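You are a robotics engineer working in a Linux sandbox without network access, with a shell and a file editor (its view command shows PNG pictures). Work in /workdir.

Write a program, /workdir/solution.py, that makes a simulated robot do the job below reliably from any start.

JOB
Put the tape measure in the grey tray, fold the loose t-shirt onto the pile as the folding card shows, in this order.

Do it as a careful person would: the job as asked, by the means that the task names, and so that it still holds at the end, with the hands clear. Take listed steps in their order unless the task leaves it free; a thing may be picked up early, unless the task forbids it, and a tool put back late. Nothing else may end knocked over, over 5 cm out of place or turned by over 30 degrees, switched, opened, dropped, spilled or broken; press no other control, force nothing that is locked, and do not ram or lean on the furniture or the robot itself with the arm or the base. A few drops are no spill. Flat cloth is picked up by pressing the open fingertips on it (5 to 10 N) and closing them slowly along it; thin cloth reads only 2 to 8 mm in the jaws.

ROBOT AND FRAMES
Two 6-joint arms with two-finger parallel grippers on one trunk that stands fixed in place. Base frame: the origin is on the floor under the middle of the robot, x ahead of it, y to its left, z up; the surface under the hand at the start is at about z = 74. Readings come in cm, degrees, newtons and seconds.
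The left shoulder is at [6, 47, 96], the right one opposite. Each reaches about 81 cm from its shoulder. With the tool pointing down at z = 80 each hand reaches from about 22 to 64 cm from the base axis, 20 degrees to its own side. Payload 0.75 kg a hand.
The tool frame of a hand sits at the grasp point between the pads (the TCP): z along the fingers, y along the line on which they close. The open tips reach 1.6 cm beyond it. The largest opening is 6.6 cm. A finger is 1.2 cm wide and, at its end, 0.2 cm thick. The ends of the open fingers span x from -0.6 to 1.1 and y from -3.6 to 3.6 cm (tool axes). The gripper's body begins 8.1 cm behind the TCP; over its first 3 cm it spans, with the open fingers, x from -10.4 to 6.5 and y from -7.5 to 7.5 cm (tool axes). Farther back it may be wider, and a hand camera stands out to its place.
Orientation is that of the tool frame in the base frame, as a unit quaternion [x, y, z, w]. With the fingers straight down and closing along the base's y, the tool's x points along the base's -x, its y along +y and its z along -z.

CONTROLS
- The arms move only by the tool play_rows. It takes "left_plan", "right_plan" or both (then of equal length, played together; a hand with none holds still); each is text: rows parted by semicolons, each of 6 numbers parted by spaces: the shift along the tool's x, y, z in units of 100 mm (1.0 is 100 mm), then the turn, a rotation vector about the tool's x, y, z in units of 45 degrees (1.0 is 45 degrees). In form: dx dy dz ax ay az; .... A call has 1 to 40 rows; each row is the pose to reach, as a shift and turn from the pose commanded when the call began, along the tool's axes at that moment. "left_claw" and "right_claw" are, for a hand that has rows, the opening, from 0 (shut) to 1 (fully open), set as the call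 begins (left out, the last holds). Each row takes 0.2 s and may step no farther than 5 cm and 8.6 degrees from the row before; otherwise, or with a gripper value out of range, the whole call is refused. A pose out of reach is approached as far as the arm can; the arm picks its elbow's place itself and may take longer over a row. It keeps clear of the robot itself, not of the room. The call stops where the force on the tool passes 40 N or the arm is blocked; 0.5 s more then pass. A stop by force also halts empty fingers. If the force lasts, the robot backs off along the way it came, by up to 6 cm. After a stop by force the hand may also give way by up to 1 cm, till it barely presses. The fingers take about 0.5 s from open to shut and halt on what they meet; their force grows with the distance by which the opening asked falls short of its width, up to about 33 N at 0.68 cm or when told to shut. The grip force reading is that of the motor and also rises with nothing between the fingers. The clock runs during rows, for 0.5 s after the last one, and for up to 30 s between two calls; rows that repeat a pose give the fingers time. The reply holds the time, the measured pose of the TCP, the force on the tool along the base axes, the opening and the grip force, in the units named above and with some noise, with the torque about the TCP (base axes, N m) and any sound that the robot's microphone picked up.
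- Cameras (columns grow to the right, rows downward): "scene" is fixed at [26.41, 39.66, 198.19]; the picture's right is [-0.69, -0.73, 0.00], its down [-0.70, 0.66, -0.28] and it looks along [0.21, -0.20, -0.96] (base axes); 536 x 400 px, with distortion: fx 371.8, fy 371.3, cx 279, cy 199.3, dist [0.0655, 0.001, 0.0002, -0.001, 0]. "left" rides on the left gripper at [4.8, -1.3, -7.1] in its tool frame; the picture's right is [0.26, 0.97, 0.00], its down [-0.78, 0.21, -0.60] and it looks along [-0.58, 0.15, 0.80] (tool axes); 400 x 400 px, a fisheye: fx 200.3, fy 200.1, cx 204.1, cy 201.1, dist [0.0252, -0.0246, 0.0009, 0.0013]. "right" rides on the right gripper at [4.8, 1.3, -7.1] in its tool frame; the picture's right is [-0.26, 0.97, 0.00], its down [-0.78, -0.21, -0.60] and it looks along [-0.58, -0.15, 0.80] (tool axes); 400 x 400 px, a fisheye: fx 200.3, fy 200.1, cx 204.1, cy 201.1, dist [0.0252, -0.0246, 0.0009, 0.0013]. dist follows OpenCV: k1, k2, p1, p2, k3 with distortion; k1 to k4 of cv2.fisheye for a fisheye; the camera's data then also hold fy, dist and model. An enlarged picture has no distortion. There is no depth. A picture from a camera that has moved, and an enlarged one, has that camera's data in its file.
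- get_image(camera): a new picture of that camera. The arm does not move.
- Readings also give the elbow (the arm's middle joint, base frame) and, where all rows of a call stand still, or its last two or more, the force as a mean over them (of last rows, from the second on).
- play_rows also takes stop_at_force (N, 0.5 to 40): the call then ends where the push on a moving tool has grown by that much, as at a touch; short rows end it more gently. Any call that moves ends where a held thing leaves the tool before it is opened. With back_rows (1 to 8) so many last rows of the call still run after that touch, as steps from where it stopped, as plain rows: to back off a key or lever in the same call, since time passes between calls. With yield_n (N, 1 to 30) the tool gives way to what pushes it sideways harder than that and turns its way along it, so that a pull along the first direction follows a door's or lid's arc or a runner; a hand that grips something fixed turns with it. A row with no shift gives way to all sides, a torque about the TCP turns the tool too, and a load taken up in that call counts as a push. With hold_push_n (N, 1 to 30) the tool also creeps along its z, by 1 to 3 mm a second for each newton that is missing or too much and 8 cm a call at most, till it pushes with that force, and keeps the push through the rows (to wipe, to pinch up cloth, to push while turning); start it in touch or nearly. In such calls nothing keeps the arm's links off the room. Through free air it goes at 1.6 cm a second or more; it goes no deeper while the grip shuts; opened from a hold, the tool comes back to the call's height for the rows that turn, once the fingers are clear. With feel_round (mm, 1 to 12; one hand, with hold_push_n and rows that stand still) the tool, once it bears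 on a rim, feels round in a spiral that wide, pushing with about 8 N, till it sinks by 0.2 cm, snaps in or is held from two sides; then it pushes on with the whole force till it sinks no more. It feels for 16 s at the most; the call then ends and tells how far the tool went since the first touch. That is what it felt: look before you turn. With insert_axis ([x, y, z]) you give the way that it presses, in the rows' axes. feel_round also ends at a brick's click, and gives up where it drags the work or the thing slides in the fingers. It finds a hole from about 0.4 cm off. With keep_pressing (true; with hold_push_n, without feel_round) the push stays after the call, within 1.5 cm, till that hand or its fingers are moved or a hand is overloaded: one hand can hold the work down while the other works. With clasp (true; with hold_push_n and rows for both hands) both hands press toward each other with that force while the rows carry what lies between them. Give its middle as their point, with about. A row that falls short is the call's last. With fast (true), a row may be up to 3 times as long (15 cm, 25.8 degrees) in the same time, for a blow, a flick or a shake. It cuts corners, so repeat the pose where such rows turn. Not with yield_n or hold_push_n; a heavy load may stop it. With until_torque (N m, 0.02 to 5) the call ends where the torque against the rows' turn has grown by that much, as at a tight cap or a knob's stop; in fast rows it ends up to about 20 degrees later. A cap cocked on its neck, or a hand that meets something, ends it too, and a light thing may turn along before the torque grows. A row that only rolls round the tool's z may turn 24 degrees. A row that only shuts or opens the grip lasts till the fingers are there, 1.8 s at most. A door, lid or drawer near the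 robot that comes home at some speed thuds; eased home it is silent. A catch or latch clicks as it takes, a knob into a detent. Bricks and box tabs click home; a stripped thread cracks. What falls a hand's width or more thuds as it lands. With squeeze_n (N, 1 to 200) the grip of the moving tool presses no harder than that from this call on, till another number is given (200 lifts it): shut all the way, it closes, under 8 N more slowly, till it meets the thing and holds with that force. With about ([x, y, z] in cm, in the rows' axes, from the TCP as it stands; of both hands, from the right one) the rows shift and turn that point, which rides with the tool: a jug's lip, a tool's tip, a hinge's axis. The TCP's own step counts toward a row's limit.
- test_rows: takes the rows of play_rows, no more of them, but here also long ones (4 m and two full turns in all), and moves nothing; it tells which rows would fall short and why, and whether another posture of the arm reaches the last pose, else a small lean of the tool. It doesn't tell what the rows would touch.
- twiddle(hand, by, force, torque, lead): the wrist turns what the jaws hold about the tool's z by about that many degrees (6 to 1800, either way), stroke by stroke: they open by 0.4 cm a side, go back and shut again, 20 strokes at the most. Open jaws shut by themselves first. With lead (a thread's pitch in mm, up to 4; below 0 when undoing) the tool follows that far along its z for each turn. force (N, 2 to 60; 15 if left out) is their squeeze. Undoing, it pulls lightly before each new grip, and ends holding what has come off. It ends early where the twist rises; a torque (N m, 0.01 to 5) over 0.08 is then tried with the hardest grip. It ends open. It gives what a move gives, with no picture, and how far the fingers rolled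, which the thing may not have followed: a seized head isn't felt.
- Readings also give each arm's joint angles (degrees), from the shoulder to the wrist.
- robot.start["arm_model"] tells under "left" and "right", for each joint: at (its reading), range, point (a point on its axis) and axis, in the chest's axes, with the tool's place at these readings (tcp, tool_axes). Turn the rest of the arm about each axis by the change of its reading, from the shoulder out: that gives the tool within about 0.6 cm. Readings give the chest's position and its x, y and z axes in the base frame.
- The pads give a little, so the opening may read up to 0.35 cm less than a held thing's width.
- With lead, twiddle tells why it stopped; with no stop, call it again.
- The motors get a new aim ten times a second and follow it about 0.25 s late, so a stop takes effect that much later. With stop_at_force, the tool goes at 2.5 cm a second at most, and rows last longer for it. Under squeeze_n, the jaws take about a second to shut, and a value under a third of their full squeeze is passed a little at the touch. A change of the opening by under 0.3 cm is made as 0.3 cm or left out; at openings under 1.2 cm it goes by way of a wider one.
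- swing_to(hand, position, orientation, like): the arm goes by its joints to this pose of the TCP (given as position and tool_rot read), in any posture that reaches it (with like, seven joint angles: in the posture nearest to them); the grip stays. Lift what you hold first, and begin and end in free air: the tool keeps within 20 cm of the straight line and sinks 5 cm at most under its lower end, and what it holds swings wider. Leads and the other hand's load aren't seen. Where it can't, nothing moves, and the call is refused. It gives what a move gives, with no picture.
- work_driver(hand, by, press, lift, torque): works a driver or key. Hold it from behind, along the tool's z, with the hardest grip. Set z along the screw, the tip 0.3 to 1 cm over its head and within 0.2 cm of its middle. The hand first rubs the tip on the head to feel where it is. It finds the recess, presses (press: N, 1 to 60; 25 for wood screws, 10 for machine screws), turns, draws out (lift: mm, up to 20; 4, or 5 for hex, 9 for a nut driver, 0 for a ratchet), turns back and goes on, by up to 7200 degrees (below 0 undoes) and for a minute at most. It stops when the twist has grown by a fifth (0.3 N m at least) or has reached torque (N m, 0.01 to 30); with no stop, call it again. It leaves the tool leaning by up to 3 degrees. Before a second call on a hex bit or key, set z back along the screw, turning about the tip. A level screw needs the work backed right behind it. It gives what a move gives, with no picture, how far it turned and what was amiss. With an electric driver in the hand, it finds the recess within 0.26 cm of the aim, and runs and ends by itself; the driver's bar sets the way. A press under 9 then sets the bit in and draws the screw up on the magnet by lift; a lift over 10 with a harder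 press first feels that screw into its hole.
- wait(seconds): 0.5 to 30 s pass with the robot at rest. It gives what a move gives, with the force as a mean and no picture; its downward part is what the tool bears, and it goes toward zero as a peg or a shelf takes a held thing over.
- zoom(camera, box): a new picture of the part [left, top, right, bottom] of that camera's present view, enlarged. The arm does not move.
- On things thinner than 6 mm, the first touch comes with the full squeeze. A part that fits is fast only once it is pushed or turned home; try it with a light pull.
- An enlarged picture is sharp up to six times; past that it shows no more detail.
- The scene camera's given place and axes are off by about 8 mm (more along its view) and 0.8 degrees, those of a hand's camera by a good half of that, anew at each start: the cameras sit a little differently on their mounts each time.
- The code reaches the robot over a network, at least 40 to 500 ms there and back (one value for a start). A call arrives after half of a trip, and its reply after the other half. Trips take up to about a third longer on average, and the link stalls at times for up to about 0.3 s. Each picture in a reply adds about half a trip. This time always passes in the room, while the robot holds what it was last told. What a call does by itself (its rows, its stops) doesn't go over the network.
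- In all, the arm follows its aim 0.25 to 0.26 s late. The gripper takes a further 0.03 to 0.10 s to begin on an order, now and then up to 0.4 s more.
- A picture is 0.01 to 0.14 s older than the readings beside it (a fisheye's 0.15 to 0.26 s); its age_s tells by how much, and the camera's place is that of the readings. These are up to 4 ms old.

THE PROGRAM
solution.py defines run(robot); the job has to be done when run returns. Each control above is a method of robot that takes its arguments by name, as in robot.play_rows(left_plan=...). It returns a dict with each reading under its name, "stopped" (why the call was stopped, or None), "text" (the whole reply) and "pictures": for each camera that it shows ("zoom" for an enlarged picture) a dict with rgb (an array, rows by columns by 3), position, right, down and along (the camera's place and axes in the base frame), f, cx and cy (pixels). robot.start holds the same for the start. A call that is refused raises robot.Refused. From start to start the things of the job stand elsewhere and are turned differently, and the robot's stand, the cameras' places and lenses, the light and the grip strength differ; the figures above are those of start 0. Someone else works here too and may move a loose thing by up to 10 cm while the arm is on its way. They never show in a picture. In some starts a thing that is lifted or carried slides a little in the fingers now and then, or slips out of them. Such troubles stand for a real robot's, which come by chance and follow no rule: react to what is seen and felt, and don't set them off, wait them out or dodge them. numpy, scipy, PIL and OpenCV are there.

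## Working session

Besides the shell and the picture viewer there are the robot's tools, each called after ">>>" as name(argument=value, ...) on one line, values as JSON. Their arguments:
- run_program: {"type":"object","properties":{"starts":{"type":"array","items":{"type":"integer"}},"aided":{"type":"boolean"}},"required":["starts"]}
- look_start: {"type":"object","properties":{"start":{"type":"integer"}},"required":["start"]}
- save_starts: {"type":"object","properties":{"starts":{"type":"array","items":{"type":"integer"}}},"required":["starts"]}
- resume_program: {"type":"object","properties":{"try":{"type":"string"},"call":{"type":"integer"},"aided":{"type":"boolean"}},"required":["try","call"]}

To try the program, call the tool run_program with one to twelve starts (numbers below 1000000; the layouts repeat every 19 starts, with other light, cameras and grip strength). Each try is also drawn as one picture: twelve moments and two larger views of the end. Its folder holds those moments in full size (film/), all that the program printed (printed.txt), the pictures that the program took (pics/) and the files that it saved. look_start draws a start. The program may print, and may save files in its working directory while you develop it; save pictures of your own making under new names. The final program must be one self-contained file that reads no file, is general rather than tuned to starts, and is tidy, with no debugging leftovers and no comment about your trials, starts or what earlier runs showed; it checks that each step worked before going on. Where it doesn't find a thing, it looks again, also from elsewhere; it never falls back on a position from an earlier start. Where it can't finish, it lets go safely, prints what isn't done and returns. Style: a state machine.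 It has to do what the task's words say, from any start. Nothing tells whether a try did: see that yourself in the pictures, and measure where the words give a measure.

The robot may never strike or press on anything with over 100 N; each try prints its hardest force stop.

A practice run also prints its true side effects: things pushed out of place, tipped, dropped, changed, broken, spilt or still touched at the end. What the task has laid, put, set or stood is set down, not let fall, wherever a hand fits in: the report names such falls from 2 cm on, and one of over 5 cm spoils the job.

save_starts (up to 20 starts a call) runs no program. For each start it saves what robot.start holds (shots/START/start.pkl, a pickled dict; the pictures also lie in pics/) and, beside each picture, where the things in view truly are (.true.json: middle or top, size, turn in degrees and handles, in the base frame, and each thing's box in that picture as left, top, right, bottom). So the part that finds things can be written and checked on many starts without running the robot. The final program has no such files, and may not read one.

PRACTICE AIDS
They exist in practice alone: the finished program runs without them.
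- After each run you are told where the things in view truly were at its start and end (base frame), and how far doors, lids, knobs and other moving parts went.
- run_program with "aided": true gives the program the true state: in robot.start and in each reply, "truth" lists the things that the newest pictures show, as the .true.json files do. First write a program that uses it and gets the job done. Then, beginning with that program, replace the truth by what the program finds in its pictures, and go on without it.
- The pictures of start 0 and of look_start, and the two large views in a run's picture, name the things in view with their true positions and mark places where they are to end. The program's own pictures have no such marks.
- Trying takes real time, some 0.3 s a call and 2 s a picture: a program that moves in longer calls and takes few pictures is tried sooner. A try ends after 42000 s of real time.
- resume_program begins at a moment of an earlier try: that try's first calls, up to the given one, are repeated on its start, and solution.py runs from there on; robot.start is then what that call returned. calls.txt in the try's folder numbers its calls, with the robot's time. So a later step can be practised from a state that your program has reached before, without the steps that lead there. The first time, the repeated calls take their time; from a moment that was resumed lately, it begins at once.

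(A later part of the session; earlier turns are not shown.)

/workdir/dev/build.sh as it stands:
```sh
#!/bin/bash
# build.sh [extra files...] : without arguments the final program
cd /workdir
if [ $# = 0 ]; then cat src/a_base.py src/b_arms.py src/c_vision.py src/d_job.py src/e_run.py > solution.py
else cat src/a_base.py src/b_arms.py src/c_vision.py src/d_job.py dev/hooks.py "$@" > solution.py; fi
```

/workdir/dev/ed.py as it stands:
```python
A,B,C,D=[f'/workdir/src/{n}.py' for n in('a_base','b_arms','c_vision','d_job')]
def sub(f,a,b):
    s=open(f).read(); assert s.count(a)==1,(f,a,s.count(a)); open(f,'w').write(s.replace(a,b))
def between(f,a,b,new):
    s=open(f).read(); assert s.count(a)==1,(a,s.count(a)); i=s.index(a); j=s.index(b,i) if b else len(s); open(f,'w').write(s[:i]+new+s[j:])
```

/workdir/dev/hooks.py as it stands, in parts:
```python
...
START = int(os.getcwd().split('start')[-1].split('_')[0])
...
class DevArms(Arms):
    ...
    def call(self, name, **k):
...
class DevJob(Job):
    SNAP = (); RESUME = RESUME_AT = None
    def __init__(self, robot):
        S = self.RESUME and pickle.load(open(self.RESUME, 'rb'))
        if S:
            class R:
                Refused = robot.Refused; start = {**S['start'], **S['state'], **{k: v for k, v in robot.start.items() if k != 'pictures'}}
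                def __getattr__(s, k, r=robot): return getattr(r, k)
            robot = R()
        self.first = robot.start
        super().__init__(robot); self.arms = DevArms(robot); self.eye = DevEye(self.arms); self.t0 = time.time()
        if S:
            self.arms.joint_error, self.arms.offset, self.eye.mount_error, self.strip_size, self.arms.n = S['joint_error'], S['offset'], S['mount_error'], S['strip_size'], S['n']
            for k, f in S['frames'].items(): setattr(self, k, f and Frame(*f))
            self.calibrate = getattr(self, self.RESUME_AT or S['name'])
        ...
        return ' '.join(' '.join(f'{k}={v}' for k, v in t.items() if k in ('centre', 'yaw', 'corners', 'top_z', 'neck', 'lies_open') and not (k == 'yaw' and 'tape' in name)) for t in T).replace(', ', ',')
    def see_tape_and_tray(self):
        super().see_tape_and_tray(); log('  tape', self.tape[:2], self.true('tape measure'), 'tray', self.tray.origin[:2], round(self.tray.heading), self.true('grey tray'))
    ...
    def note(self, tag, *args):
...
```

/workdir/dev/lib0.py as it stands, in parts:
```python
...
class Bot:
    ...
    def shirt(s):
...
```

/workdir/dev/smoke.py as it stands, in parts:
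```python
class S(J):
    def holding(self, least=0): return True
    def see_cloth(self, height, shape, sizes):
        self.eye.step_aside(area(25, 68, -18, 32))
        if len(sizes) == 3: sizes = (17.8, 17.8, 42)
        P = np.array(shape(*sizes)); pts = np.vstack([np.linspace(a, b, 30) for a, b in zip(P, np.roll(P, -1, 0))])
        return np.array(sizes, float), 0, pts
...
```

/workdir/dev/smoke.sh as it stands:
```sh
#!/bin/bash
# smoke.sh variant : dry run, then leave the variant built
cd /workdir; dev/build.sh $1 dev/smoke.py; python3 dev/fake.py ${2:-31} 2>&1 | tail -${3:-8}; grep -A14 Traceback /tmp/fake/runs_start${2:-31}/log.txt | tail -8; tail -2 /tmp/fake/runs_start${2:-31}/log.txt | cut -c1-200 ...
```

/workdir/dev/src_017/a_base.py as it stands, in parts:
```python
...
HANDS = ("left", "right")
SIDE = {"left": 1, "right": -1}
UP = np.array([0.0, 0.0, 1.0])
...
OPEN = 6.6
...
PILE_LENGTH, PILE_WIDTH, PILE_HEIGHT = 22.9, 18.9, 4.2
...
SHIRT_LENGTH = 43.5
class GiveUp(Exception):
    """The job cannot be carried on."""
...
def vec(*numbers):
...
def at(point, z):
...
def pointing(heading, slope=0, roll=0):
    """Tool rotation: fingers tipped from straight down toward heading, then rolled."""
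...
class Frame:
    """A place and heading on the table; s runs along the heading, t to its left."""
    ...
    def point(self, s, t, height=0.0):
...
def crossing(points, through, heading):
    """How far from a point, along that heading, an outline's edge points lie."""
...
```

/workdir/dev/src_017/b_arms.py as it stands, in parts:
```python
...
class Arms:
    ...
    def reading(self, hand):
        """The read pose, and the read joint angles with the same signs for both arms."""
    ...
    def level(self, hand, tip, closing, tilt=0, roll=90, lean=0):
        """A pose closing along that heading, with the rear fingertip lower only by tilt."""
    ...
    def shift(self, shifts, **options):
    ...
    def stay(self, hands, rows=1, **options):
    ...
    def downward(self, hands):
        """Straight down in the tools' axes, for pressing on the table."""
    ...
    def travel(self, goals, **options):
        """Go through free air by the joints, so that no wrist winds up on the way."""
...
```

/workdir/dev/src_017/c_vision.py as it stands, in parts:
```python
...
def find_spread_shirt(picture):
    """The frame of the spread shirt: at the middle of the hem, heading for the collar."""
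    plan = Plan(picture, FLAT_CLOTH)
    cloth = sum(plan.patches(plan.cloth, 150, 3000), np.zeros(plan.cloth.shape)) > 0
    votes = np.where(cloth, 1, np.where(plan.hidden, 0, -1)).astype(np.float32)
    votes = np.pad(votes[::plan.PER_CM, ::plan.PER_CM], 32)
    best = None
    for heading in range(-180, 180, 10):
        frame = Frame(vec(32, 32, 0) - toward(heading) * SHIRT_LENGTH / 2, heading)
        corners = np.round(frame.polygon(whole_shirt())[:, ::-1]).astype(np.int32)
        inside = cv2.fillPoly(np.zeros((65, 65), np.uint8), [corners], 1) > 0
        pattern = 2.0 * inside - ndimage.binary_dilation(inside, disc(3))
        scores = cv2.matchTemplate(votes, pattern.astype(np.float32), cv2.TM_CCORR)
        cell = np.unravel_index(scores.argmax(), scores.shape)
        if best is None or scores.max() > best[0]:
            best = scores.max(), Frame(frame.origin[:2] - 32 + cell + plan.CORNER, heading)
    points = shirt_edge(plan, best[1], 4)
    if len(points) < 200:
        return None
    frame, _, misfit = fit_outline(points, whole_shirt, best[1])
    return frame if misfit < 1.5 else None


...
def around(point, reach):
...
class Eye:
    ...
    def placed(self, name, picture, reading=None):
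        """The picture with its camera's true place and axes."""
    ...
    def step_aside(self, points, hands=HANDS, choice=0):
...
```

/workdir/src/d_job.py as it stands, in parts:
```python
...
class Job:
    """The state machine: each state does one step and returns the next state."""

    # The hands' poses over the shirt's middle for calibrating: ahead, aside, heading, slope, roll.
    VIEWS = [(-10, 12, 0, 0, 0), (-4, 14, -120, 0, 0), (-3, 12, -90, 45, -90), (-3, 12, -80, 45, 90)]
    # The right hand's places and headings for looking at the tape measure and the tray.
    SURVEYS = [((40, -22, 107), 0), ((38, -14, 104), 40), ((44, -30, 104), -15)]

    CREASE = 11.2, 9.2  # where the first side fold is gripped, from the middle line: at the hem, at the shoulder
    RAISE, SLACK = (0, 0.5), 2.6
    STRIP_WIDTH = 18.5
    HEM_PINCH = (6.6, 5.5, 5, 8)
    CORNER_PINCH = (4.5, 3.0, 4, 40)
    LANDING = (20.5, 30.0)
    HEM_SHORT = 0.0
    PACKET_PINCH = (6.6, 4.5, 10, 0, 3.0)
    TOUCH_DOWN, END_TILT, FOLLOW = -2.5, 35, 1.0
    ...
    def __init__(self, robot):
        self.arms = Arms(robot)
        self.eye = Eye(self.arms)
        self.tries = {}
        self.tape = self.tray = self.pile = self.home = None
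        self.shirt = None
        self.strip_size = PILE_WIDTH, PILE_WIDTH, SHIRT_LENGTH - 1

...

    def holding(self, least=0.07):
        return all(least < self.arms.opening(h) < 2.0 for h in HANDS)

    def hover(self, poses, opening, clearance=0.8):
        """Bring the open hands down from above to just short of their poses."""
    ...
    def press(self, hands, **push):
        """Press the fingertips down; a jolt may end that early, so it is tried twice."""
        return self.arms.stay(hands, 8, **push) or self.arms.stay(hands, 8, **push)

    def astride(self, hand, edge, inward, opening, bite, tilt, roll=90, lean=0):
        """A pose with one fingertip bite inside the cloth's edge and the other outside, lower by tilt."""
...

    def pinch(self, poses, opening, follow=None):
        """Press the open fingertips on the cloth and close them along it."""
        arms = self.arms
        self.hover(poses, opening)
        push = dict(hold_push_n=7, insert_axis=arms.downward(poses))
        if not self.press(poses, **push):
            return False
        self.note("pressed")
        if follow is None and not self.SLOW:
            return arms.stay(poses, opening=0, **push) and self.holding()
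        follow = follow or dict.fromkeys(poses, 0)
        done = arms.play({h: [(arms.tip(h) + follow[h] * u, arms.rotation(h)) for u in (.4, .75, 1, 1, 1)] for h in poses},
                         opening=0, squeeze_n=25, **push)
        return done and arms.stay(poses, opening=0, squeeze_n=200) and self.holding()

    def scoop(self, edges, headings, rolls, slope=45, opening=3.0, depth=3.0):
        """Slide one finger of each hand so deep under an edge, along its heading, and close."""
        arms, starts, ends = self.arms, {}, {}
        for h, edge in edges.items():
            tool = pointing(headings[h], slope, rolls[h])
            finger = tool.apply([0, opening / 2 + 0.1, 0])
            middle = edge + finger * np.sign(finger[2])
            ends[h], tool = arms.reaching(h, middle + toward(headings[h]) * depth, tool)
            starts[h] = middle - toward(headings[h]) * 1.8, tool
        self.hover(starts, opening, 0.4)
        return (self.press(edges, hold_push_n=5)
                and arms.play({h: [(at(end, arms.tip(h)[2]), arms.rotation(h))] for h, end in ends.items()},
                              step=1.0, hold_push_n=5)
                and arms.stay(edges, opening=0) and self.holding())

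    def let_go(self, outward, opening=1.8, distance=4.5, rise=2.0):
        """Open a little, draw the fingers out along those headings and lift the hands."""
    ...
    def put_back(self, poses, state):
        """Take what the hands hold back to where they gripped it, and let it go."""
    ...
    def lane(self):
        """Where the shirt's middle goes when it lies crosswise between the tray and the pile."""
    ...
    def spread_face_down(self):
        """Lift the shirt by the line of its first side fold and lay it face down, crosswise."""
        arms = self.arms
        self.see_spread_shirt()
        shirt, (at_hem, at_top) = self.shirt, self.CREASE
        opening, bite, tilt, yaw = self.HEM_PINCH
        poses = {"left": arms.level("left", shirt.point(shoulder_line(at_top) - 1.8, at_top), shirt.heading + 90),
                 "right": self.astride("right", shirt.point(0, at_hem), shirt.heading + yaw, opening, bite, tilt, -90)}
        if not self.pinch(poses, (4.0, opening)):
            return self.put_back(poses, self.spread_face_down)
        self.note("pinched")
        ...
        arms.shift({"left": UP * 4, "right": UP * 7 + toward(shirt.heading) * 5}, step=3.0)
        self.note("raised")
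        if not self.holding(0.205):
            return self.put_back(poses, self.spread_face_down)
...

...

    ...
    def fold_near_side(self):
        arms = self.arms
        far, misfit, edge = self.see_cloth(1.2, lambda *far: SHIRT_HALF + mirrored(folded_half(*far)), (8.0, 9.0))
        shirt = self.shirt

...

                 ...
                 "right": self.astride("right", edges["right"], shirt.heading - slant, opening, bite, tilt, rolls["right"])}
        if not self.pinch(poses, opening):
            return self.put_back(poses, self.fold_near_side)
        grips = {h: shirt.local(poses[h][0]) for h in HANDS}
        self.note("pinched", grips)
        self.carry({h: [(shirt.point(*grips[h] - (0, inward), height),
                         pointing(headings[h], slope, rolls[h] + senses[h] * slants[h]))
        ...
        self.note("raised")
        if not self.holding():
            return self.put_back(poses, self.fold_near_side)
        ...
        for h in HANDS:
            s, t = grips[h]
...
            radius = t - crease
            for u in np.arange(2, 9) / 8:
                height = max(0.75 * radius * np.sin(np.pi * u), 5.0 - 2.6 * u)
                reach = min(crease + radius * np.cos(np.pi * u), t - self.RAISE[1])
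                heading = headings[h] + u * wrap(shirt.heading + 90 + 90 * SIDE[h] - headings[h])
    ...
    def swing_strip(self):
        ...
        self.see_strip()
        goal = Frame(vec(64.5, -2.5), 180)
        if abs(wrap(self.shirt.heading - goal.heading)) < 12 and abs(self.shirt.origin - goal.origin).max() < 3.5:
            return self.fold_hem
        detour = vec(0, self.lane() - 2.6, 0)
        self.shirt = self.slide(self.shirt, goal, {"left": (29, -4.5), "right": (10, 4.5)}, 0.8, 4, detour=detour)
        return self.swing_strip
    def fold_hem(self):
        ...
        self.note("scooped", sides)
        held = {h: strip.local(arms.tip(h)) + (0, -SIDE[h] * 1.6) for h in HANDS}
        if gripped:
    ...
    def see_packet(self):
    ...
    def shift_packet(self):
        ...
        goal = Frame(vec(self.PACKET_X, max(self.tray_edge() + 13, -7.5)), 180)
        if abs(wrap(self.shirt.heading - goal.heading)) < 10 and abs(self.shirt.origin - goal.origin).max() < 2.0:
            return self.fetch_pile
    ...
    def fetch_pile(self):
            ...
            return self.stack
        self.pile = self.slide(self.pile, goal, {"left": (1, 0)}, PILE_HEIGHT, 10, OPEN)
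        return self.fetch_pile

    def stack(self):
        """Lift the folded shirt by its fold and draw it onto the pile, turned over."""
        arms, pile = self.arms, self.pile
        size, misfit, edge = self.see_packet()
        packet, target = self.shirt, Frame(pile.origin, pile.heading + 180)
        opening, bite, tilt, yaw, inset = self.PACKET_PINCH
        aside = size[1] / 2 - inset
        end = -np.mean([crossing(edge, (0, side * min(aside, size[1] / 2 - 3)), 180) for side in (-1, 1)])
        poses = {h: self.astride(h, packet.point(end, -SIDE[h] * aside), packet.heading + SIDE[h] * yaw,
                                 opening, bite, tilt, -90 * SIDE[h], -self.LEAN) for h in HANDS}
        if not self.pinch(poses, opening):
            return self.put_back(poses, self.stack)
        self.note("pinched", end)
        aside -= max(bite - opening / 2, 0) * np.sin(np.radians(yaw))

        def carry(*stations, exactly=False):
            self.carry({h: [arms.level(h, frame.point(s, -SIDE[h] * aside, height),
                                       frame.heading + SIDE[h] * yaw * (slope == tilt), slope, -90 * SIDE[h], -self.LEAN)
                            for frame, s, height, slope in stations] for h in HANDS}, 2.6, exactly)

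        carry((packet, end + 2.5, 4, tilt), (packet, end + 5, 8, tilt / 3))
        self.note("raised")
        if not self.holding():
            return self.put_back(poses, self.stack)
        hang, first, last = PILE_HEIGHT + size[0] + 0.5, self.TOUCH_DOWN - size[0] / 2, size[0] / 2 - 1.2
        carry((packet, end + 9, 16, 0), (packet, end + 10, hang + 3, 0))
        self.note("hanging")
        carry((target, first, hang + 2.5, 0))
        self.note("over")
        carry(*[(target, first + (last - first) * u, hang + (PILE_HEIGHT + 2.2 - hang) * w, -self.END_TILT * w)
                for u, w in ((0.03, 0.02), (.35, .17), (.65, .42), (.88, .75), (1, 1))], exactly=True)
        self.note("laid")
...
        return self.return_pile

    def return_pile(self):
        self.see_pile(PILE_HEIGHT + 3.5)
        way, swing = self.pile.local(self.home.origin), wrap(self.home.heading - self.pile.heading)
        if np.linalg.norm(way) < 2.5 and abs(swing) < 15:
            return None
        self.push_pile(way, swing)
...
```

View /tmp/m.png

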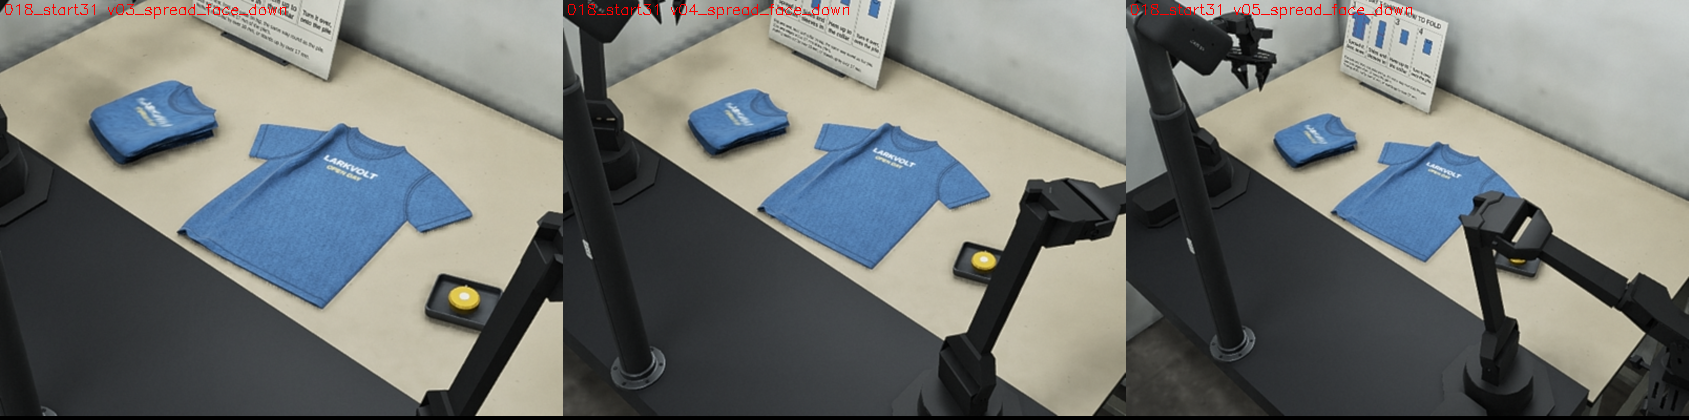

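```bash
cd /workdir && python3 - <<'E'
exec(open('dev/ed.py').read())
between(D,'    CREASE = 11.2, 9.2','    def __init__','''    STRIP = 13.5, 18.8  # the strip's width at the hem and at the shoulders
    HEM_PINCH = (6.6, 5.5, 5, 8)
    CORNER_PINCH = (4.5, 3.0, 4, 40)
    LANDING = (20.5, 30.0)
    HEM_SHORT = 0.0
    HEM_SPREAD = 1.0
    PACKET_PINCH = (5.0, 3.2, 12, 2.5)
    TOUCH_DOWN, END_TILT = -2.5, 26
    PILE_X = 43
    PACKET_X = 34
    LEAN = 28
    PACE = 3.0

''')
sub(D,"self.strip_size = PILE_WIDTH, PILE_WIDTH, SHIRT_LENGTH - 1","self.strip_size = *self.STRIP, SHIRT_LENGTH - 1.5")
sub(D,'''    def holding(self, least=0.07):
        return all(least < self.arms.opening(h) < 2.0 for h in HANDS)
''','''    def holding(self, hands=HANDS, least=0.07):
        return all(least < self.arms.opening(h) < 2.0 for h in hands)
''')
sub(D,"self.arms.stay(hands, 8, **push) or self.arms.stay(hands, 8, **push)","self.arms.stay(hands, 6, **push) or self.arms.stay(hands, 6, **push)")
between(D,'    def pinch(self','    def scoop','''    def pinch(self, poses, openings, least):
        """Press the open fingertips on the cloth and close them along it; a hand that gets too little tries again."""
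        arms = self.arms
        for attempt in range(3):
            self.hover(poses, [openings[h] for h in poses])
            push = dict(hold_push_n=7, insert_axis=arms.downward(poses))
            if self.press(poses, **push):
                self.note("pressed")
                arms.stay(poses, opening=0, **push) or arms.stay(poses, opening=0)
            self.note("closed")
            poses = {h: pose for h, pose in poses.items() if not self.holding([h], least)}
            if not poses:
                return True
            arms.stay(poses, opening=[openings[h] for h in poses])
            arms.shift({h: UP * 8 for h in poses}, step=3.0)
        return False

''')
sub(D,'''        shirt, (at_hem, at_top) = self.shirt, self.CREASE
''','''        shirt, at_hem, at_top = self.shirt, self.STRIP[0] / 2 + 2.3, self.STRIP[1] / 2 - 0.1
''')
sub(D,"self.pinch(poses, (4.0, opening)):",'self.pinch(poses, {"left": 4.0, "right": opening}, 0.205):')
sub(D,"if not self.holding(0.205):","if not self.holding():")
sub(D,'''        if not self.pinch(poses, opening):
            return self.put_back(poses, self.fold_near_side)''','''        if not self.pinch(poses, dict.fromkeys(HANDS, opening), 0.15):
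            return self.put_back(poses, self.fold_near_side)''')
sub(D,"(8.0, 9.0))","vec(*self.STRIP) / 2)")
between(D,'        self.carry({h: [(shirt.point(*grips[h] - (0, inward), height),','        self.note("raised")','''        inward, slack = {"left": 0.5, "right": 3.0}, {"left": 3.2, "right": 1.9}
        self.carry({h: [(shirt.point(*grips[h] - (0, inward[h] * share), height),
                         pointing(headings[h], slope, rolls[h] + senses[h] * slants[h]))
                        for share, height, slope in ((0.35, 3.5, 15), (1, 5, 40))] for h in HANDS}, step=2.0)
''')
sub(D,'''            crease = np.clip(self.STRIP_WIDTH - np.interp(s, (0, SHIRT_LENGTH), far), 8.2, 11.0) + 0.4 + self.SLACK
''','''            width, beyond = (np.interp(s, (0, SHIRT_LENGTH), ends) for ends in (self.STRIP, far))
            crease = np.clip(width - beyond, width / 2 - 1.2, width / 2 + 1.2) + slack[h]
''')
sub(D,"t - self.RAISE[1])","t - inward[h])")
sub(D,"(0, -SIDE[h] * 1.6) for h","(0, -SIDE[h] * self.HEM_SPREAD) for h")
sub(D,'{"left": (29, -4.5), "right": (10, 4.5)}','{"left": (29, -4.5), "right": (10, 3.5)}')
sub(D,"PILE_HEIGHT, 10, OPEN)","PILE_HEIGHT, 9, OPEN)")
between(D,'    def stack(self):','    def return_pile','''    def stack(self):
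        """Lift the folded shirt by its fold and draw it onto the pile, turned over."""
        arms, pile = self.arms, self.pile
        size, misfit, edge = self.see_packet()
        packet, target = self.shirt, Frame(pile.origin, pile.heading + 180)
        opening, bite, tilt, inset = self.PACKET_PINCH
        sides = [crossing(edge, (3 - size[0] / 2, 0), heading) for heading in (90, -90)]
        packet, aside = Frame(packet.point(0, (sides[0] - sides[1]) / 2), packet.heading), np.mean(sides) - inset
        end = -np.mean([crossing(edge, (0, side * aside), 180) for side in (-1, 1)])

        def pose(hand, frame, s, height, slope):
            return arms.level(hand, frame.point(s, -SIDE[hand] * aside, height), frame.heading, slope,
                              -90 * SIDE[hand], -self.LEAN)

        def carry(*stations, step, exactly=False):
            self.carry({h: [pose(h, *station) for station in stations] for h in HANDS}, step, exactly)

        poses = {h: self.astride(h, packet.point(end, -SIDE[h] * aside), packet.heading, opening, bite, tilt,
                                 -90 * SIDE[h], -self.LEAN) for h in HANDS}
        if not self.pinch(poses, dict.fromkeys(HANDS, opening), 0.25):
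            return self.put_back(poses, self.stack)
        self.note("pinched", end, aside)
        carry((packet, end + 2.5, 4, tilt), (packet, end + 5, 8, tilt / 3), step=2.6)
        self.note("raised")
        if not self.holding():
            return self.put_back(poses, self.stack)
        hang, first, last = PILE_HEIGHT + size[0] + 0.5, self.TOUCH_DOWN - size[0] / 2, size[0] / 2 - 1.2
        rise = (packet, end + 9, 16, 0), (packet, end + 10, hang + 3, 0)
        lay = [(target, first + (last - first) * u, hang + (PILE_HEIGHT + 2.2 - hang) * w, -self.END_TILT * w)
               for u, w in ((0.03, 0.02), (.35, .17), (.65, .42), (.88, .75), (1, 1))]
        if self.PACE > 3:
            carry(*rise, (target, first, hang + 2.5, 0), *lay, step=self.PACE, exactly=True)
        else:
            carry(*rise, (target, first, hang + 2.5, 0), step=self.PACE)
            self.note("over")
            carry(*lay, step=2.6, exactly=True)
        self.note("laid")
        self.let_go(dict.fromkeys(HANDS, target.heading), 3.0, 3.0, 1.8)
        return self.return_pile

''')
sub(C,"return frame if misfit < 1.5 else None","return frame if misfit < 3.0 else None")
sub('dev/smoke.py',"def holding(self, least=0)","def holding(self, *a)")
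sub('dev/smoke.py',"sizes = (17.8, 17.8, 42)","sizes = (*self.STRIP, 42)")
H='dev/hooks.py'
sub(H,"    def see_tape_and_tray(self):",'''    def overhead(self, tag):
        a = self.arms; self.eye.step_aside(around(self.pile.origin, 12), ['right'])
        tool = pointing(0, -40); a.travel({'left': (at(self.pile.origin, 112) - tool.apply([4.8, -1.3, -8.7]), tool)}, opening=OPEN); a.stay(['left'])
        r = a.call('get_image', camera='left'); p = self.eye.placed('left', r['pictures']['left'], a.reading('left'))
        pickle.dump(dict(pic=p, truth=r.get('truth'), pile=(self.pile.origin, self.pile.heading)), open(f'v99_{tag}.pkl', 'wb'))
    def see_tape_and_tray(self):''')
E
cat > dev/v_19.py <<'E'
#      STRIP  HEM_SPREAD HEM_SHORT PACKET_PINCH(open,bite,tilt,inset) PACE
P, Q = (5.0, 3.2, 12, 2.5), (6.0, 3.2, 18, 3.2)
V = {31: ((12, 18.8), 1.0, 0.0, P, 4.5), 32: ((13.5, 18.8), 1.0, 0.0, P, 4.5), 33: ((15, 18.3), 0.5, 0.0, P, 4.5), 34: ((10.5, 19.2), 1.0, 0.0, P, 4.5),
     35: ((12, 18.8), 0.5, 1.0, Q, 3.0), 36: ((13.5, 18.8), 0.5, 1.0, Q, 3.0), 37: ((15, 18.3), 1.0, 1.0, Q, 6), 38: ((10.5, 19.2), 0.5, 1.0, Q, 3.0),
     39: ((12, 18.8), 1.5, 0.5, (4.0, 2.5, 15, 2.0), 3.0), 40: ((13.5, 18.8), 1.5, 0.5, (5.0, 3.2, 12, 4.0), 6), 41: ((13.5, 17.8), 0.0, 1.5, P, 3.0), 42: ((12, 18.0), 1.0, 1.5, (5.0, 2.6, 20, 2.5), 4.5)}
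class J(DevJob):
    SNAP = [('stack', t) for t in ('over', 'laid')]
    STRIP, HEM_SPREAD, HEM_SHORT, PACKET_PINCH, PACE = V.get(START, V[31])
    def enter(self, state):
        if self.tries[state.__name__] > (4 if state.__name__ in ('take_tape',) else 3): raise GiveUp('dev limit')
        if state.__name__ == 'return_pile' and self.tries['return_pile'] == 1: self.overhead('stacked')
        return super().enter(state)
def make(robot): return J(robot)
E
for n in 31 34 37; do dev/smoke.sh dev/v_19.py $n 24 | awk '!s[$3 $4 $5 $6]++'; done
```

```text
--- 31
call 14 calibrate right {'roll2'}  end [44.  -4.  88.8] q [  39.   31.   91.   54.   35. -169.]
call 43 spread_face_down right {'roll2'}  end [ 62.3 -14.7  86.4] q [  21.   54.   48.   36.   59. -164.]
call 50 fold_near_side left {'singular'}  end [33.3 23.2 80.2] q [ -28.   16.  142. -116.   26.   60.]
call 53 fold_near_side right {'roll2'}  end [ 57.5 -17.6  86.3] q [ 18.  48.  61.  42.  66. 170.]
call 64 fold_hem left  {'table': 1.4} end [59.2  5.6 76.4] q [ -33.   58.   73. -116.   20.   50.]
call 69 fold_hem left {'roll2'}  end [24.2  2.3 79.3] q [-53.  34. 112. -87.  39. 170.]
call 95 stack left {'roll2'}  end [35.  28.6 81.6] q [-17.  11. 142. -92.  28. 171.]
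  pile [41.6 47.4 74. ] -1.0
end 185.3 2
--- 34
call 14 calibrate right {'roll2'}  end [44.  -4.  88.8] q [  39.   31.   91.   54.   35. -169.]
call 43 spread_face_down right {'roll2'}  end [ 62.4 -16.9  86.4] q [  19.   55.   46.   35.   65. -164.]
call 50 fold_near_side left {'singular'}  end [33.3 20.9 80.2] q [ -33.   17.  140. -119.   24.   59.]
call 53 fold_near_side right {'roll2'}  end [ 59.  -19.8  86.3] q [ 15.  50.  57.  41.  69. 170.]
  File "/workdir/solution.py", line 1173, in enter
    nxt = state()
  File "/workdir/solution.py", line 996, in fold_hem
    gripped = self.scoop(edges, headings, rolls)
  File "/workdir/solution.py", line 718, in scoop
    ends[h], tool = arms.reaching(h, middle + toward(headings[h]) * depth, tool)
end 99.2 1
--- 37
call 14 calibrate right {'roll2'}  end [44.  -4.  88.8] q [  39.   31.   91.   54.   35. -169.]
call 43 spread_face_down right {'roll2'}  end [ 62.3 -14.9  86.4] q [  21.   54.   48.   36.   59. -164.]
call 50 fold_near_side left {'singular'}  end [33.3 23.  80.2] q [ -29.   16.  142. -116.   26.   60.]
call 53 fold_near_side right {'roll2'}  end [ 54.6 -17.8  86.3] q [ 19.  42.  73.  44.  61. 169.]
call 69 fold_hem left {'roll2'}  end [25.2  3.6 79.3] q [-50.  34. 113. -86.  41. 170.]
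call 95 stack left {'roll2', 'singular'}  end [34.8 27.7 81.6] q [-19.  11. 142. -93.  27. 171.]
call 96 stack left {'roll2'}  end [34.8 27.7 81.6] q [-19.  11. 142. -93.  27. 171.]
  pile [47.2 47.9 74. ] -2.0
end 188.5 2
```

```bash
cd /workdir && python3 - <<'E'
exec(open('dev/ed.py').read())
sub(D,"goal = Frame(vec(64.5, -2.5), 180)","goal = Frame(vec(64.3, -0.5), 180)")
sub(D,"self.lane() - 2.6, 0)","self.lane() - 3.6, 0)")
sub(D,"abs(self.shirt.origin - goal.origin).max() < 3.5","abs(self.shirt.origin - goal.origin).max() < 2.0")
E
for n in 31 34 38 42; do dev/smoke.sh dev/v_19.py $n 24 | awk '!s[$3 $4 $5 $6]++' | grep -v -E 'calibrate|spread|near'; done; for d in runs/018_start*; do grep -A1 '== fold_hem' $d/log.txt | grep seen | cut -c1-32 | head -1; done | tr '\n' ' '
```

```text
--- 31
call 69 fold_hem left {'roll2'}  end [24.   4.3 79.3] q [-51.  33. 116. -89.  40. 170.]
call 95 stack left {'roll2'}  end [35.  28.6 81.6] q [-17.  11. 142. -92.  28. 171.]
  pile [41.6 47.4 74. ] -1.0
end 185.7 2
--- 34
call 69 fold_hem left {'roll2'}  end [24.   3.6 79.3] q [-52.  33. 115. -88.  40. 170.]
call 95 stack left {'roll2'}  end [35.  27.2 81.6] q [-20.  12. 142. -93.  27. 171.]
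  pile [50.3 47.  74. ] 9.0
end 186.5 2
--- 38
call 69 fold_hem left {'roll2'}  end [25.   3.1 79.3] q [-51.  34. 112. -86.  40. 170.]
call 97 stack left {'roll2'}  end [34.8 26.5 81.6] q [-21.  12. 141. -95.  26. 170.]
  pile [41.6 47.4 74. ] -1.0
end 192.4 2
--- 42
call 69 fold_hem left {'roll2'}  end [25.5  4.2 79.3] q [-49.  34. 114. -86.  41. 170.]
call 95 stack left {'roll2'}  end [35.  28.6 81.6] q [-17.  11. 142. -92.  28. 171.]
  pile [41.6 47.4 74. ] -1.0
end 186.5 2
  seen [64.2 -2.6 74. ] 178.7 [1   seen [64.5 -2.4 74. ] 178.9 [1   seen [65.1 -3.1 74. ] 176.6 [1   seen [63.7 -3.  74. ] 177.6 [2   seen [64.3 -2.8 74. ] 178.5 [1   seen [63.6 -2.2 74. ] 178.9 [1   seen [64.4 -2.  74. ] 179.4 [1   seen [64.1 -2.7 74. ] 178.4 [1   seen [64.1 -2.2 74. ] 179.5 [1   seen [64.3 -2.5 74. ] 179.1 [1   seen [63.8 -2.7 74. ] 178.2 [1 
```

>>> run_program(starts=[31,32,33,34,35,36,37,38,39,40,41,42], aided=true)

```text
start 31: the program ran to its end; ended at 231 s after 134 calls; force stops 0; side effects: none; picture: runs/019_start31/film.png
truly, at the start (base frame, cm): tape measure middle [34.1, -13.6, 74.9], turned -41.0 degrees; works tray top [44.3, -25.5, 74.4], turned -70.0 degrees; blue t-shirt middle [49.1, 9.0, 74.2], its own corners (two of the hem, then the upper outer ends) [[24.3, 23.2, 74.2], [27.8, -9.9, 74.2], [63.2, -14.9, 74.3], [57.9, 35.3, 74.3]], the middle of its top edge [69.3, 11.2, 74.2], 100% lying open; grey tray middle [44.3, -25.5, 75.0], turned -70.0 degrees
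truly, at the end (base frame, cm): tape measure middle [44.6, -25.5, 75.3], turned 29.0 degrees; works tray top [44.3, -25.5, 74.4], turned -70.0 degrees; blue t-shirt middle [42.2, 50.9, 79.6], its own corners (two of the hem, then the upper outer ends) [[52.0, 56.0, 78.6], [49.8, 43.8, 79.1], [48.2, 52.4, 78.7], [49.6, 46.2, 79.5]], the middle of its top edge [53.4, 48.0, 78.3], 27% lying open; folded blue t-shirt middle [44.5, 49.4, 77.1], turned -101.0 degrees; folded blue t-shirt middle [44.5, 48.3, 75.0], turned -101.0 degrees; grey tray middle [44.3, -25.5, 75.0], turned -70.0 degrees

start 32: the program ran to its end; ended at 235 s after 128 calls; force stops 1, the hardest at 40 N; side effects: none; picture: runs/019_start32/film.png
truly, at the start (base frame, cm): tape measure middle [28.7, -18.5, 74.9], turned -78.0 degrees; works tray top [48.2, -28.9, 74.4], turned -59.0 degrees; blue t-shirt middle [49.1, 9.0, 74.2], its own corners (two of the hem, then the upper outer ends) [[24.3, 23.2, 74.2], [27.8, -9.9, 74.2], [63.2, -14.9, 74.3], [57.9, 35.3, 74.3]], the middle of its top edge [69.3, 11.2, 74.2], 100% lying open; grey tray middle [48.2, -28.9, 75.0], turned -59.0 degrees
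truly, at the end (base frame, cm): tape measure middle [48.3, -29.0, 75.3], turned -19.0 degrees; works tray top [48.2, -28.9, 74.4], turned -59.0 degrees; blue t-shirt middle [43.7, 47.0, 79.7], its own corners (two of the hem, then the upper outer ends) [[52.3, 53.7, 80.4], [49.9, 41.0, 78.8], [49.1, 51.7, 79.6], [51.8, 44.9, 78.7]], the middle of its top edge [55.1, 46.5, 78.3], 27% lying open; folded blue t-shirt middle [45.2, 47.7, 77.1], turned -84.0 degrees; folded blue t-shirt middle [45.3, 47.7, 75.0], turned -85.0 degrees; grey tray middle [48.2, -28.9, 75.0], turned -59.0 degrees

start 33: the program ran to its end; ended at 210 s after 127 calls; force stops 0; side effects: none; picture: runs/019_start33/film.png
truly, at the start (base frame, cm): tape measure middle [30.6, -15.7, 74.9], turned -79.0 degrees; works tray top [43.6, -26.7, 74.4], turned -72.0 degrees; blue t-shirt middle [49.1, 9.0, 74.2], its own corners (two of the hem, then the upper outer ends) [[24.3, 23.2, 74.2], [27.8, -9.9, 74.2], [63.2, -14.9, 74.3], [57.9, 35.3, 74.3]], the middle of its top edge [69.3, 11.2, 74.2], 100% lying open; grey tray middle [43.6, -26.7, 75.0], turned -72.0 degrees
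truly, at the end (base frame, cm): tape measure middle [44.0, -26.7, 75.3], turned -20.0 degrees; works tray top [43.6, -26.7, 74.4], turned -72.0 degrees; blue t-shirt middle [39.5, 47.9, 79.7], its own corners (two of the hem, then the upper outer ends) [[50.6, 52.3, 78.3], [45.9, 40.9, 79.2], [44.0, 49.0, 79.9], [46.6, 44.1, 79.8]], the middle of its top edge [50.9, 46.4, 78.3], 28% lying open; grey tray middle [43.6, -26.7, 75.0], turned -72.0 degrees; folded blue t-shirt middle [42.4, 46.9, 77.1], turned -98.0 degrees; folded blue t-shirt middle [42.4, 46.1, 75.0], turned -98.0 degrees

start 34: the program ran to its end; ended at 218 s after 127 calls; force stops 0; side effects: none; picture: runs/019_start34/film.png
truly, at the start (base frame, cm): tape measure middle [29.8, -14.2, 74.9], turned -65.0 degrees; works tray top [42.2, -30.0, 74.4], turned -126.0 degrees; blue t-shirt middle [49.1, 9.0, 74.2], its own corners (two of the hem, then the upper outer ends) [[24.3, 23.2, 74.2], [27.8, -9.9, 74.2], [63.2, -14.9, 74.3], [57.9, 35.3, 74.3]], the middle of its top edge [69.3, 11.2, 74.2], 100% lying open; grey tray middle [42.2, -30.0, 75.0], turned -126.0 degrees
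truly, at the end (base frame, cm): tape measure middle [42.8, -30.2, 75.3], turned -49.0 degrees; works tray top [42.2, -30.0, 74.4], turned -126.0 degrees; blue t-shirt middle [49.4, 47.3, 79.9], its own corners (two of the hem, then the upper outer ends) [[56.6, 50.4, 79.0], [58.6, 45.3, 78.8], [60.1, 49.1, 78.3], [56.7, 44.5, 81.5]], the middle of its top edge [59.8, 49.4, 79.2], 26% lying open; folded blue t-shirt middle [49.5, 47.1, 77.1], turned -80.0 degrees; folded blue t-shirt middle [49.5, 47.7, 75.0], turned -80.0 degrees; grey tray middle [42.2, -30.0, 75.0], turned -126.0 degrees

start 35: the program ran to its end; ended at 242 s after 131 calls; force stops 2, the hardest at 40 N; side effects: none; picture: runs/019_start35/film.png
truly, at the start (base frame, cm): tape measure middle [34.4, -14.0, 74.9], turned -44.0 degrees; works tray top [33.7, -26.7, 74.4], turned -79.0 degrees; blue t-shirt middle [49.1, 9.0, 74.2], its own corners (two of the hem, then the upper outer ends) [[24.3, 23.2, 74.2], [27.8, -9.9, 74.2], [63.2, -14.9, 74.3], [57.9, 35.3, 74.3]], the middle of its top edge [69.3, 11.2, 74.2], 100% lying open; grey tray middle [33.7, -26.7, 75.0], turned -79.0 degrees
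truly, at the end (base frame, cm): tape measure middle [33.4, -26.5, 75.3], turned -121.0 degrees; works tray top [33.7, -26.7, 74.4], turned -79.0 degrees; blue t-shirt middle [44.2, 50.7, 79.5], its own corners (two of the hem, then the upper outer ends) [[49.9, 56.3, 78.4], [52.9, 44.8, 79.5], [49.3, 55.7, 78.4], [53.0, 49.7, 79.9]], the middle of its top edge [55.2, 55.8, 78.3], 29% lying open; folded blue t-shirt middle [46.1, 49.6, 77.1], turned -72.0 degrees; folded blue t-shirt middle [45.9, 49.6, 75.0], turned -72.0 degrees; grey tray middle [33.7, -26.7, 75.0], turned -79.0 degrees

start 36: the program ran to its end; ended at 229 s after 136 calls; force stops 0; side effects: none; picture: runs/019_start36/film.png
truly, at the start (base frame, cm): tape measure middle [31.1, -20.7, 74.9], turned -89.0 degrees; works tray top [42.4, -27.5, 74.4], turned -63.0 degrees; blue t-shirt middle [49.1, 9.0, 74.2], its own corners (two of the hem, then the upper outer ends) [[24.3, 23.2, 74.2], [27.8, -9.9, 74.2], [63.2, -14.9, 74.3], [57.9, 35.3, 74.3]], the middle of its top edge [69.3, 11.2, 74.2], 100% lying open; grey tray middle [42.4, -27.5, 75.0], turned -63.0 degrees
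truly, at the end (base frame, cm): tape measure middle [43.0, -27.3, 75.3], turned -32.0 degrees; works tray top [42.4, -27.5, 74.4], turned -63.0 degrees; blue t-shirt middle [37.4, 49.5, 79.5], its own corners (two of the hem, then the upper outer ends) [[45.4, 54.9, 78.7], [44.6, 42.9, 79.4], [43.2, 55.3, 79.4], [45.3, 45.9, 80.1]], the middle of its top edge [49.0, 52.0, 78.3], 28% lying open; folded blue t-shirt middle [38.2, 48.4, 77.1], turned -82.0 degrees; folded blue t-shirt middle [38.6, 48.6, 75.0], turned -82.0 degrees; grey tray middle [42.4, -27.5, 75.0], turned -63.0 degrees

start 37: the program ran to its end; ended at 222 s after 127 calls; force stops 0; side effects: none; picture: runs/019_start37/film.png
truly, at the start (base frame, cm): tape measure middle [31.7, -23.5, 74.9], turned -62.0 degrees; works tray top [48.3, -25.2, 74.4], turned -83.0 degrees; blue t-shirt middle [49.1, 9.1, 74.2], its own corners (two of the hem, then the upper outer ends) [[24.3, 23.2, 74.2], [27.8, -9.9, 74.2], [63.2, -14.8, 74.3], [57.9, 35.4, 74.3]], the middle of its top edge [69.3, 11.2, 74.2], 100% lying open; grey tray middle [48.3, -25.2, 75.0], turned -83.0 degrees
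truly, at the end (base frame, cm): tape measure middle [48.4, -25.0, 75.3], turned -50.0 degrees; works tray top [48.3, -25.2, 74.4], turned -83.0 degrees; blue t-shirt middle [46.0, 48.1, 79.3], its own corners (two of the hem, then the upper outer ends) [[51.0, 60.0, 75.2], [53.6, 39.9, 79.4], [51.3, 52.7, 78.5], [53.2, 44.5, 80.0]], the middle of its top edge [58.7, 48.3, 78.3], 32% lying open; folded blue t-shirt middle [47.8, 47.2, 77.1], turned -88.0 degrees; folded blue t-shirt middle [47.8, 47.1, 75.0], turned -88.0 degrees; grey tray middle [48.3, -25.2, 75.0], turned -83.0 degrees

start 38: the program ran to its end; ended at 240 s after 130 calls; force stops 1, the hardest at 43 N; side effects: none; picture: runs/019_start38/film.png
truly, at the start (base frame, cm): tape measure middle [29.2, -17.6, 74.9], turned -51.0 degrees; works tray top [40.9, -30.4, 74.4], turned -58.0 degrees; blue t-shirt middle [49.1, 9.0, 74.2], its own corners (two of the hem, then the upper outer ends) [[24.3, 23.2, 74.2], [27.8, -9.9, 74.2], [63.2, -14.9, 74.3], [57.9, 35.3, 74.3]], the middle of its top edge [69.3, 11.2, 74.2], 100% lying open; grey tray middle [40.9, -30.4, 75.0], turned -58.0 degrees
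truly, at the end (base frame, cm): tape measure middle [40.9, -30.5, 75.3], turned 28.0 degrees; works tray top [40.9, -30.4, 74.4], turned -58.0 degrees; blue t-shirt middle [42.6, 45.2, 79.7], its own corners (two of the hem, then the upper outer ends) [[49.8, 41.7, 79.0], [51.8, 41.5, 79.2], [49.7, 48.7, 78.3], [49.8, 41.0, 80.8]], the middle of its top edge [53.5, 45.9, 78.3], 26% lying open; grey tray middle [40.9, -30.4, 75.0], turned -58.0 degrees; folded blue t-shirt middle [43.7, 45.5, 77.1], turned -89.0 degrees; folded blue t-shirt middle [43.8, 45.3, 75.0], turned -89.0 degrees

start 39: the program ran to its end; ended at 248 s after 136 calls; force stops 0; side effects: none; picture: runs/019_start39/film.png
truly, at the start (base frame, cm): tape measure middle [36.0, -22.0, 74.9], turned -80.0 degrees; works tray top [45.8, -24.9, 74.4], turned -93.0 degrees; blue t-shirt middle [49.1, 9.0, 74.2], its own corners (two of the hem, then the upper outer ends) [[24.3, 23.2, 74.2], [27.8, -9.9, 74.2], [63.2, -14.9, 74.3], [57.9, 35.3, 74.3]], the middle of its top edge [69.3, 11.2, 74.2], 100% lying open; grey tray middle [45.8, -24.9, 75.0], turned -93.0 degrees
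truly, at the end (base frame, cm): tape measure middle [45.7, -25.0, 75.3], turned -65.0 degrees; works tray top [45.8, -24.9, 74.4], turned -93.0 degrees; blue t-shirt middle [39.7, 47.8, 79.7], its own corners (two of the hem, then the upper outer ends) [[48.0, 53.8, 79.0], [44.0, 38.5, 78.2], [47.3, 52.8, 78.8], [47.9, 45.0, 78.7]], the middle of its top edge [51.0, 49.1, 78.3], 28% lying open; grey tray middle [45.8, -24.9, 75.0], turned -93.0 degrees; folded blue t-shirt middle [41.4, 47.9, 77.1], turned -83.0 degrees; folded blue t-shirt middle [41.4, 48.1, 75.0], turned -82.0 degrees

start 40: the program ran to its end; ended at 239 s after 127 calls; force stops 0; side effects: none; picture: runs/019_start40/film.png
truly, at the start (base frame, cm): tape measure middle [35.6, -25.0, 74.9], turned -83.0 degrees; works tray top [47.1, -25.8, 74.4], turned -68.0 degrees; blue t-shirt middle [49.1, 9.0, 74.2], its own corners (two of the hem, then the upper outer ends) [[24.3, 23.2, 74.2], [27.8, -9.9, 74.2], [63.2, -14.9, 74.3], [57.9, 35.3, 74.3]], the middle of its top edge [69.3, 11.2, 74.2], 100% lying open; grey tray middle [47.1, -25.8, 75.0], turned -68.0 degrees
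truly, at the end (base frame, cm): tape measure middle [47.6, -25.6, 75.3], turned -56.0 degrees; works tray top [47.1, -25.8, 74.4], turned -68.0 degrees; blue t-shirt middle [39.3, 44.6, 79.5], its own corners (two of the hem, then the upper outer ends) [[48.7, 51.8, 78.3], [48.0, 38.4, 79.6], [44.9, 46.3, 78.6], [45.4, 40.0, 80.6]], the middle of its top edge [50.7, 43.7, 78.3], 28% lying open; grey tray middle [47.1, -25.8, 75.0], turned -68.0 degrees

start 41: the program ran to its end; ended at 256 s after 129 calls; force stops 0; side effects: none; picture: runs/019_start41/film.png
truly, at the start (base frame, cm): tape measure middle [30.3, -22.2, 74.9], turned -56.0 degrees; works tray top [49.6, -28.9, 74.4], turned -79.0 degrees; blue t-shirt middle [49.1, 9.0, 74.2], its own corners (two of the hem, then the upper outer ends) [[24.3, 23.2, 74.2], [27.8, -9.9, 74.2], [63.2, -14.9, 74.3], [57.9, 35.3, 74.3]], the middle of its top edge [69.3, 11.2, 74.2], 100% lying open; grey tray middle [49.6, -28.9, 75.0], turned -79.0 degrees
truly, at the end (base frame, cm): tape measure middle [49.8, -29.2, 75.3], turned -26.0 degrees; works tray top [49.6, -28.9, 74.4], turned -79.0 degrees; blue t-shirt middle [42.9, 50.6, 79.6], its own corners (two of the hem, then the upper outer ends) [[52.4, 55.4, 78.7], [47.7, 44.3, 78.8], [49.3, 54.0, 79.0], [52.0, 47.6, 78.3]], the middle of its top edge [54.7, 48.6, 78.3], 29% lying open; folded blue t-shirt middle [45.2, 49.1, 77.1], turned -95.0 degrees; folded blue t-shirt middle [44.9, 48.5, 75.0], turned -95.0 degrees; grey tray middle [49.6, -28.9, 75.0], turned -79.0 degrees

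start 42: the program ran to its end; ended at 308 s after 194 calls; force stops 4, the hardest at 50 N; side effects: none; picture: runs/019_start42/film.png
truly, at the start (base frame, cm): tape measure middle [36.2, -20.1, 74.9], turned -60.0 degrees; works tray top [47.7, -25.5, 74.4], turned -70.0 degrees; blue t-shirt middle [49.1, 9.1, 74.2], its own corners (two of the hem, then the upper outer ends) [[24.3, 23.2, 74.2], [27.8, -9.9, 74.2], [63.2, -14.8, 74.3], [57.9, 35.4, 74.3]], the middle of its top edge [69.3, 11.2, 74.2], 100% lying open; grey tray middle [47.7, -25.5, 75.0], turned -70.0 degrees
truly, at the end (base frame, cm): tape measure middle [48.2, -25.4, 75.3], turned -15.0 degrees; works tray top [47.7, -25.5, 74.4], turned -70.0 degrees; blue t-shirt middle [38.3, 50.9, 79.0], its own corners (two of the hem, then the upper outer ends) [[37.3, 59.1, 75.5], [43.6, 40.8, 78.6], [46.2, 54.3, 78.4], [47.8, 60.6, 75.6]], the middle of its top edge [51.0, 51.8, 76.2], 36% lying open; folded blue t-shirt middle [39.1, 49.1, 77.1], turned -77.0 degrees; folded blue t-shirt middle [39.2, 49.4, 75.0], turned -77.0 degrees
```

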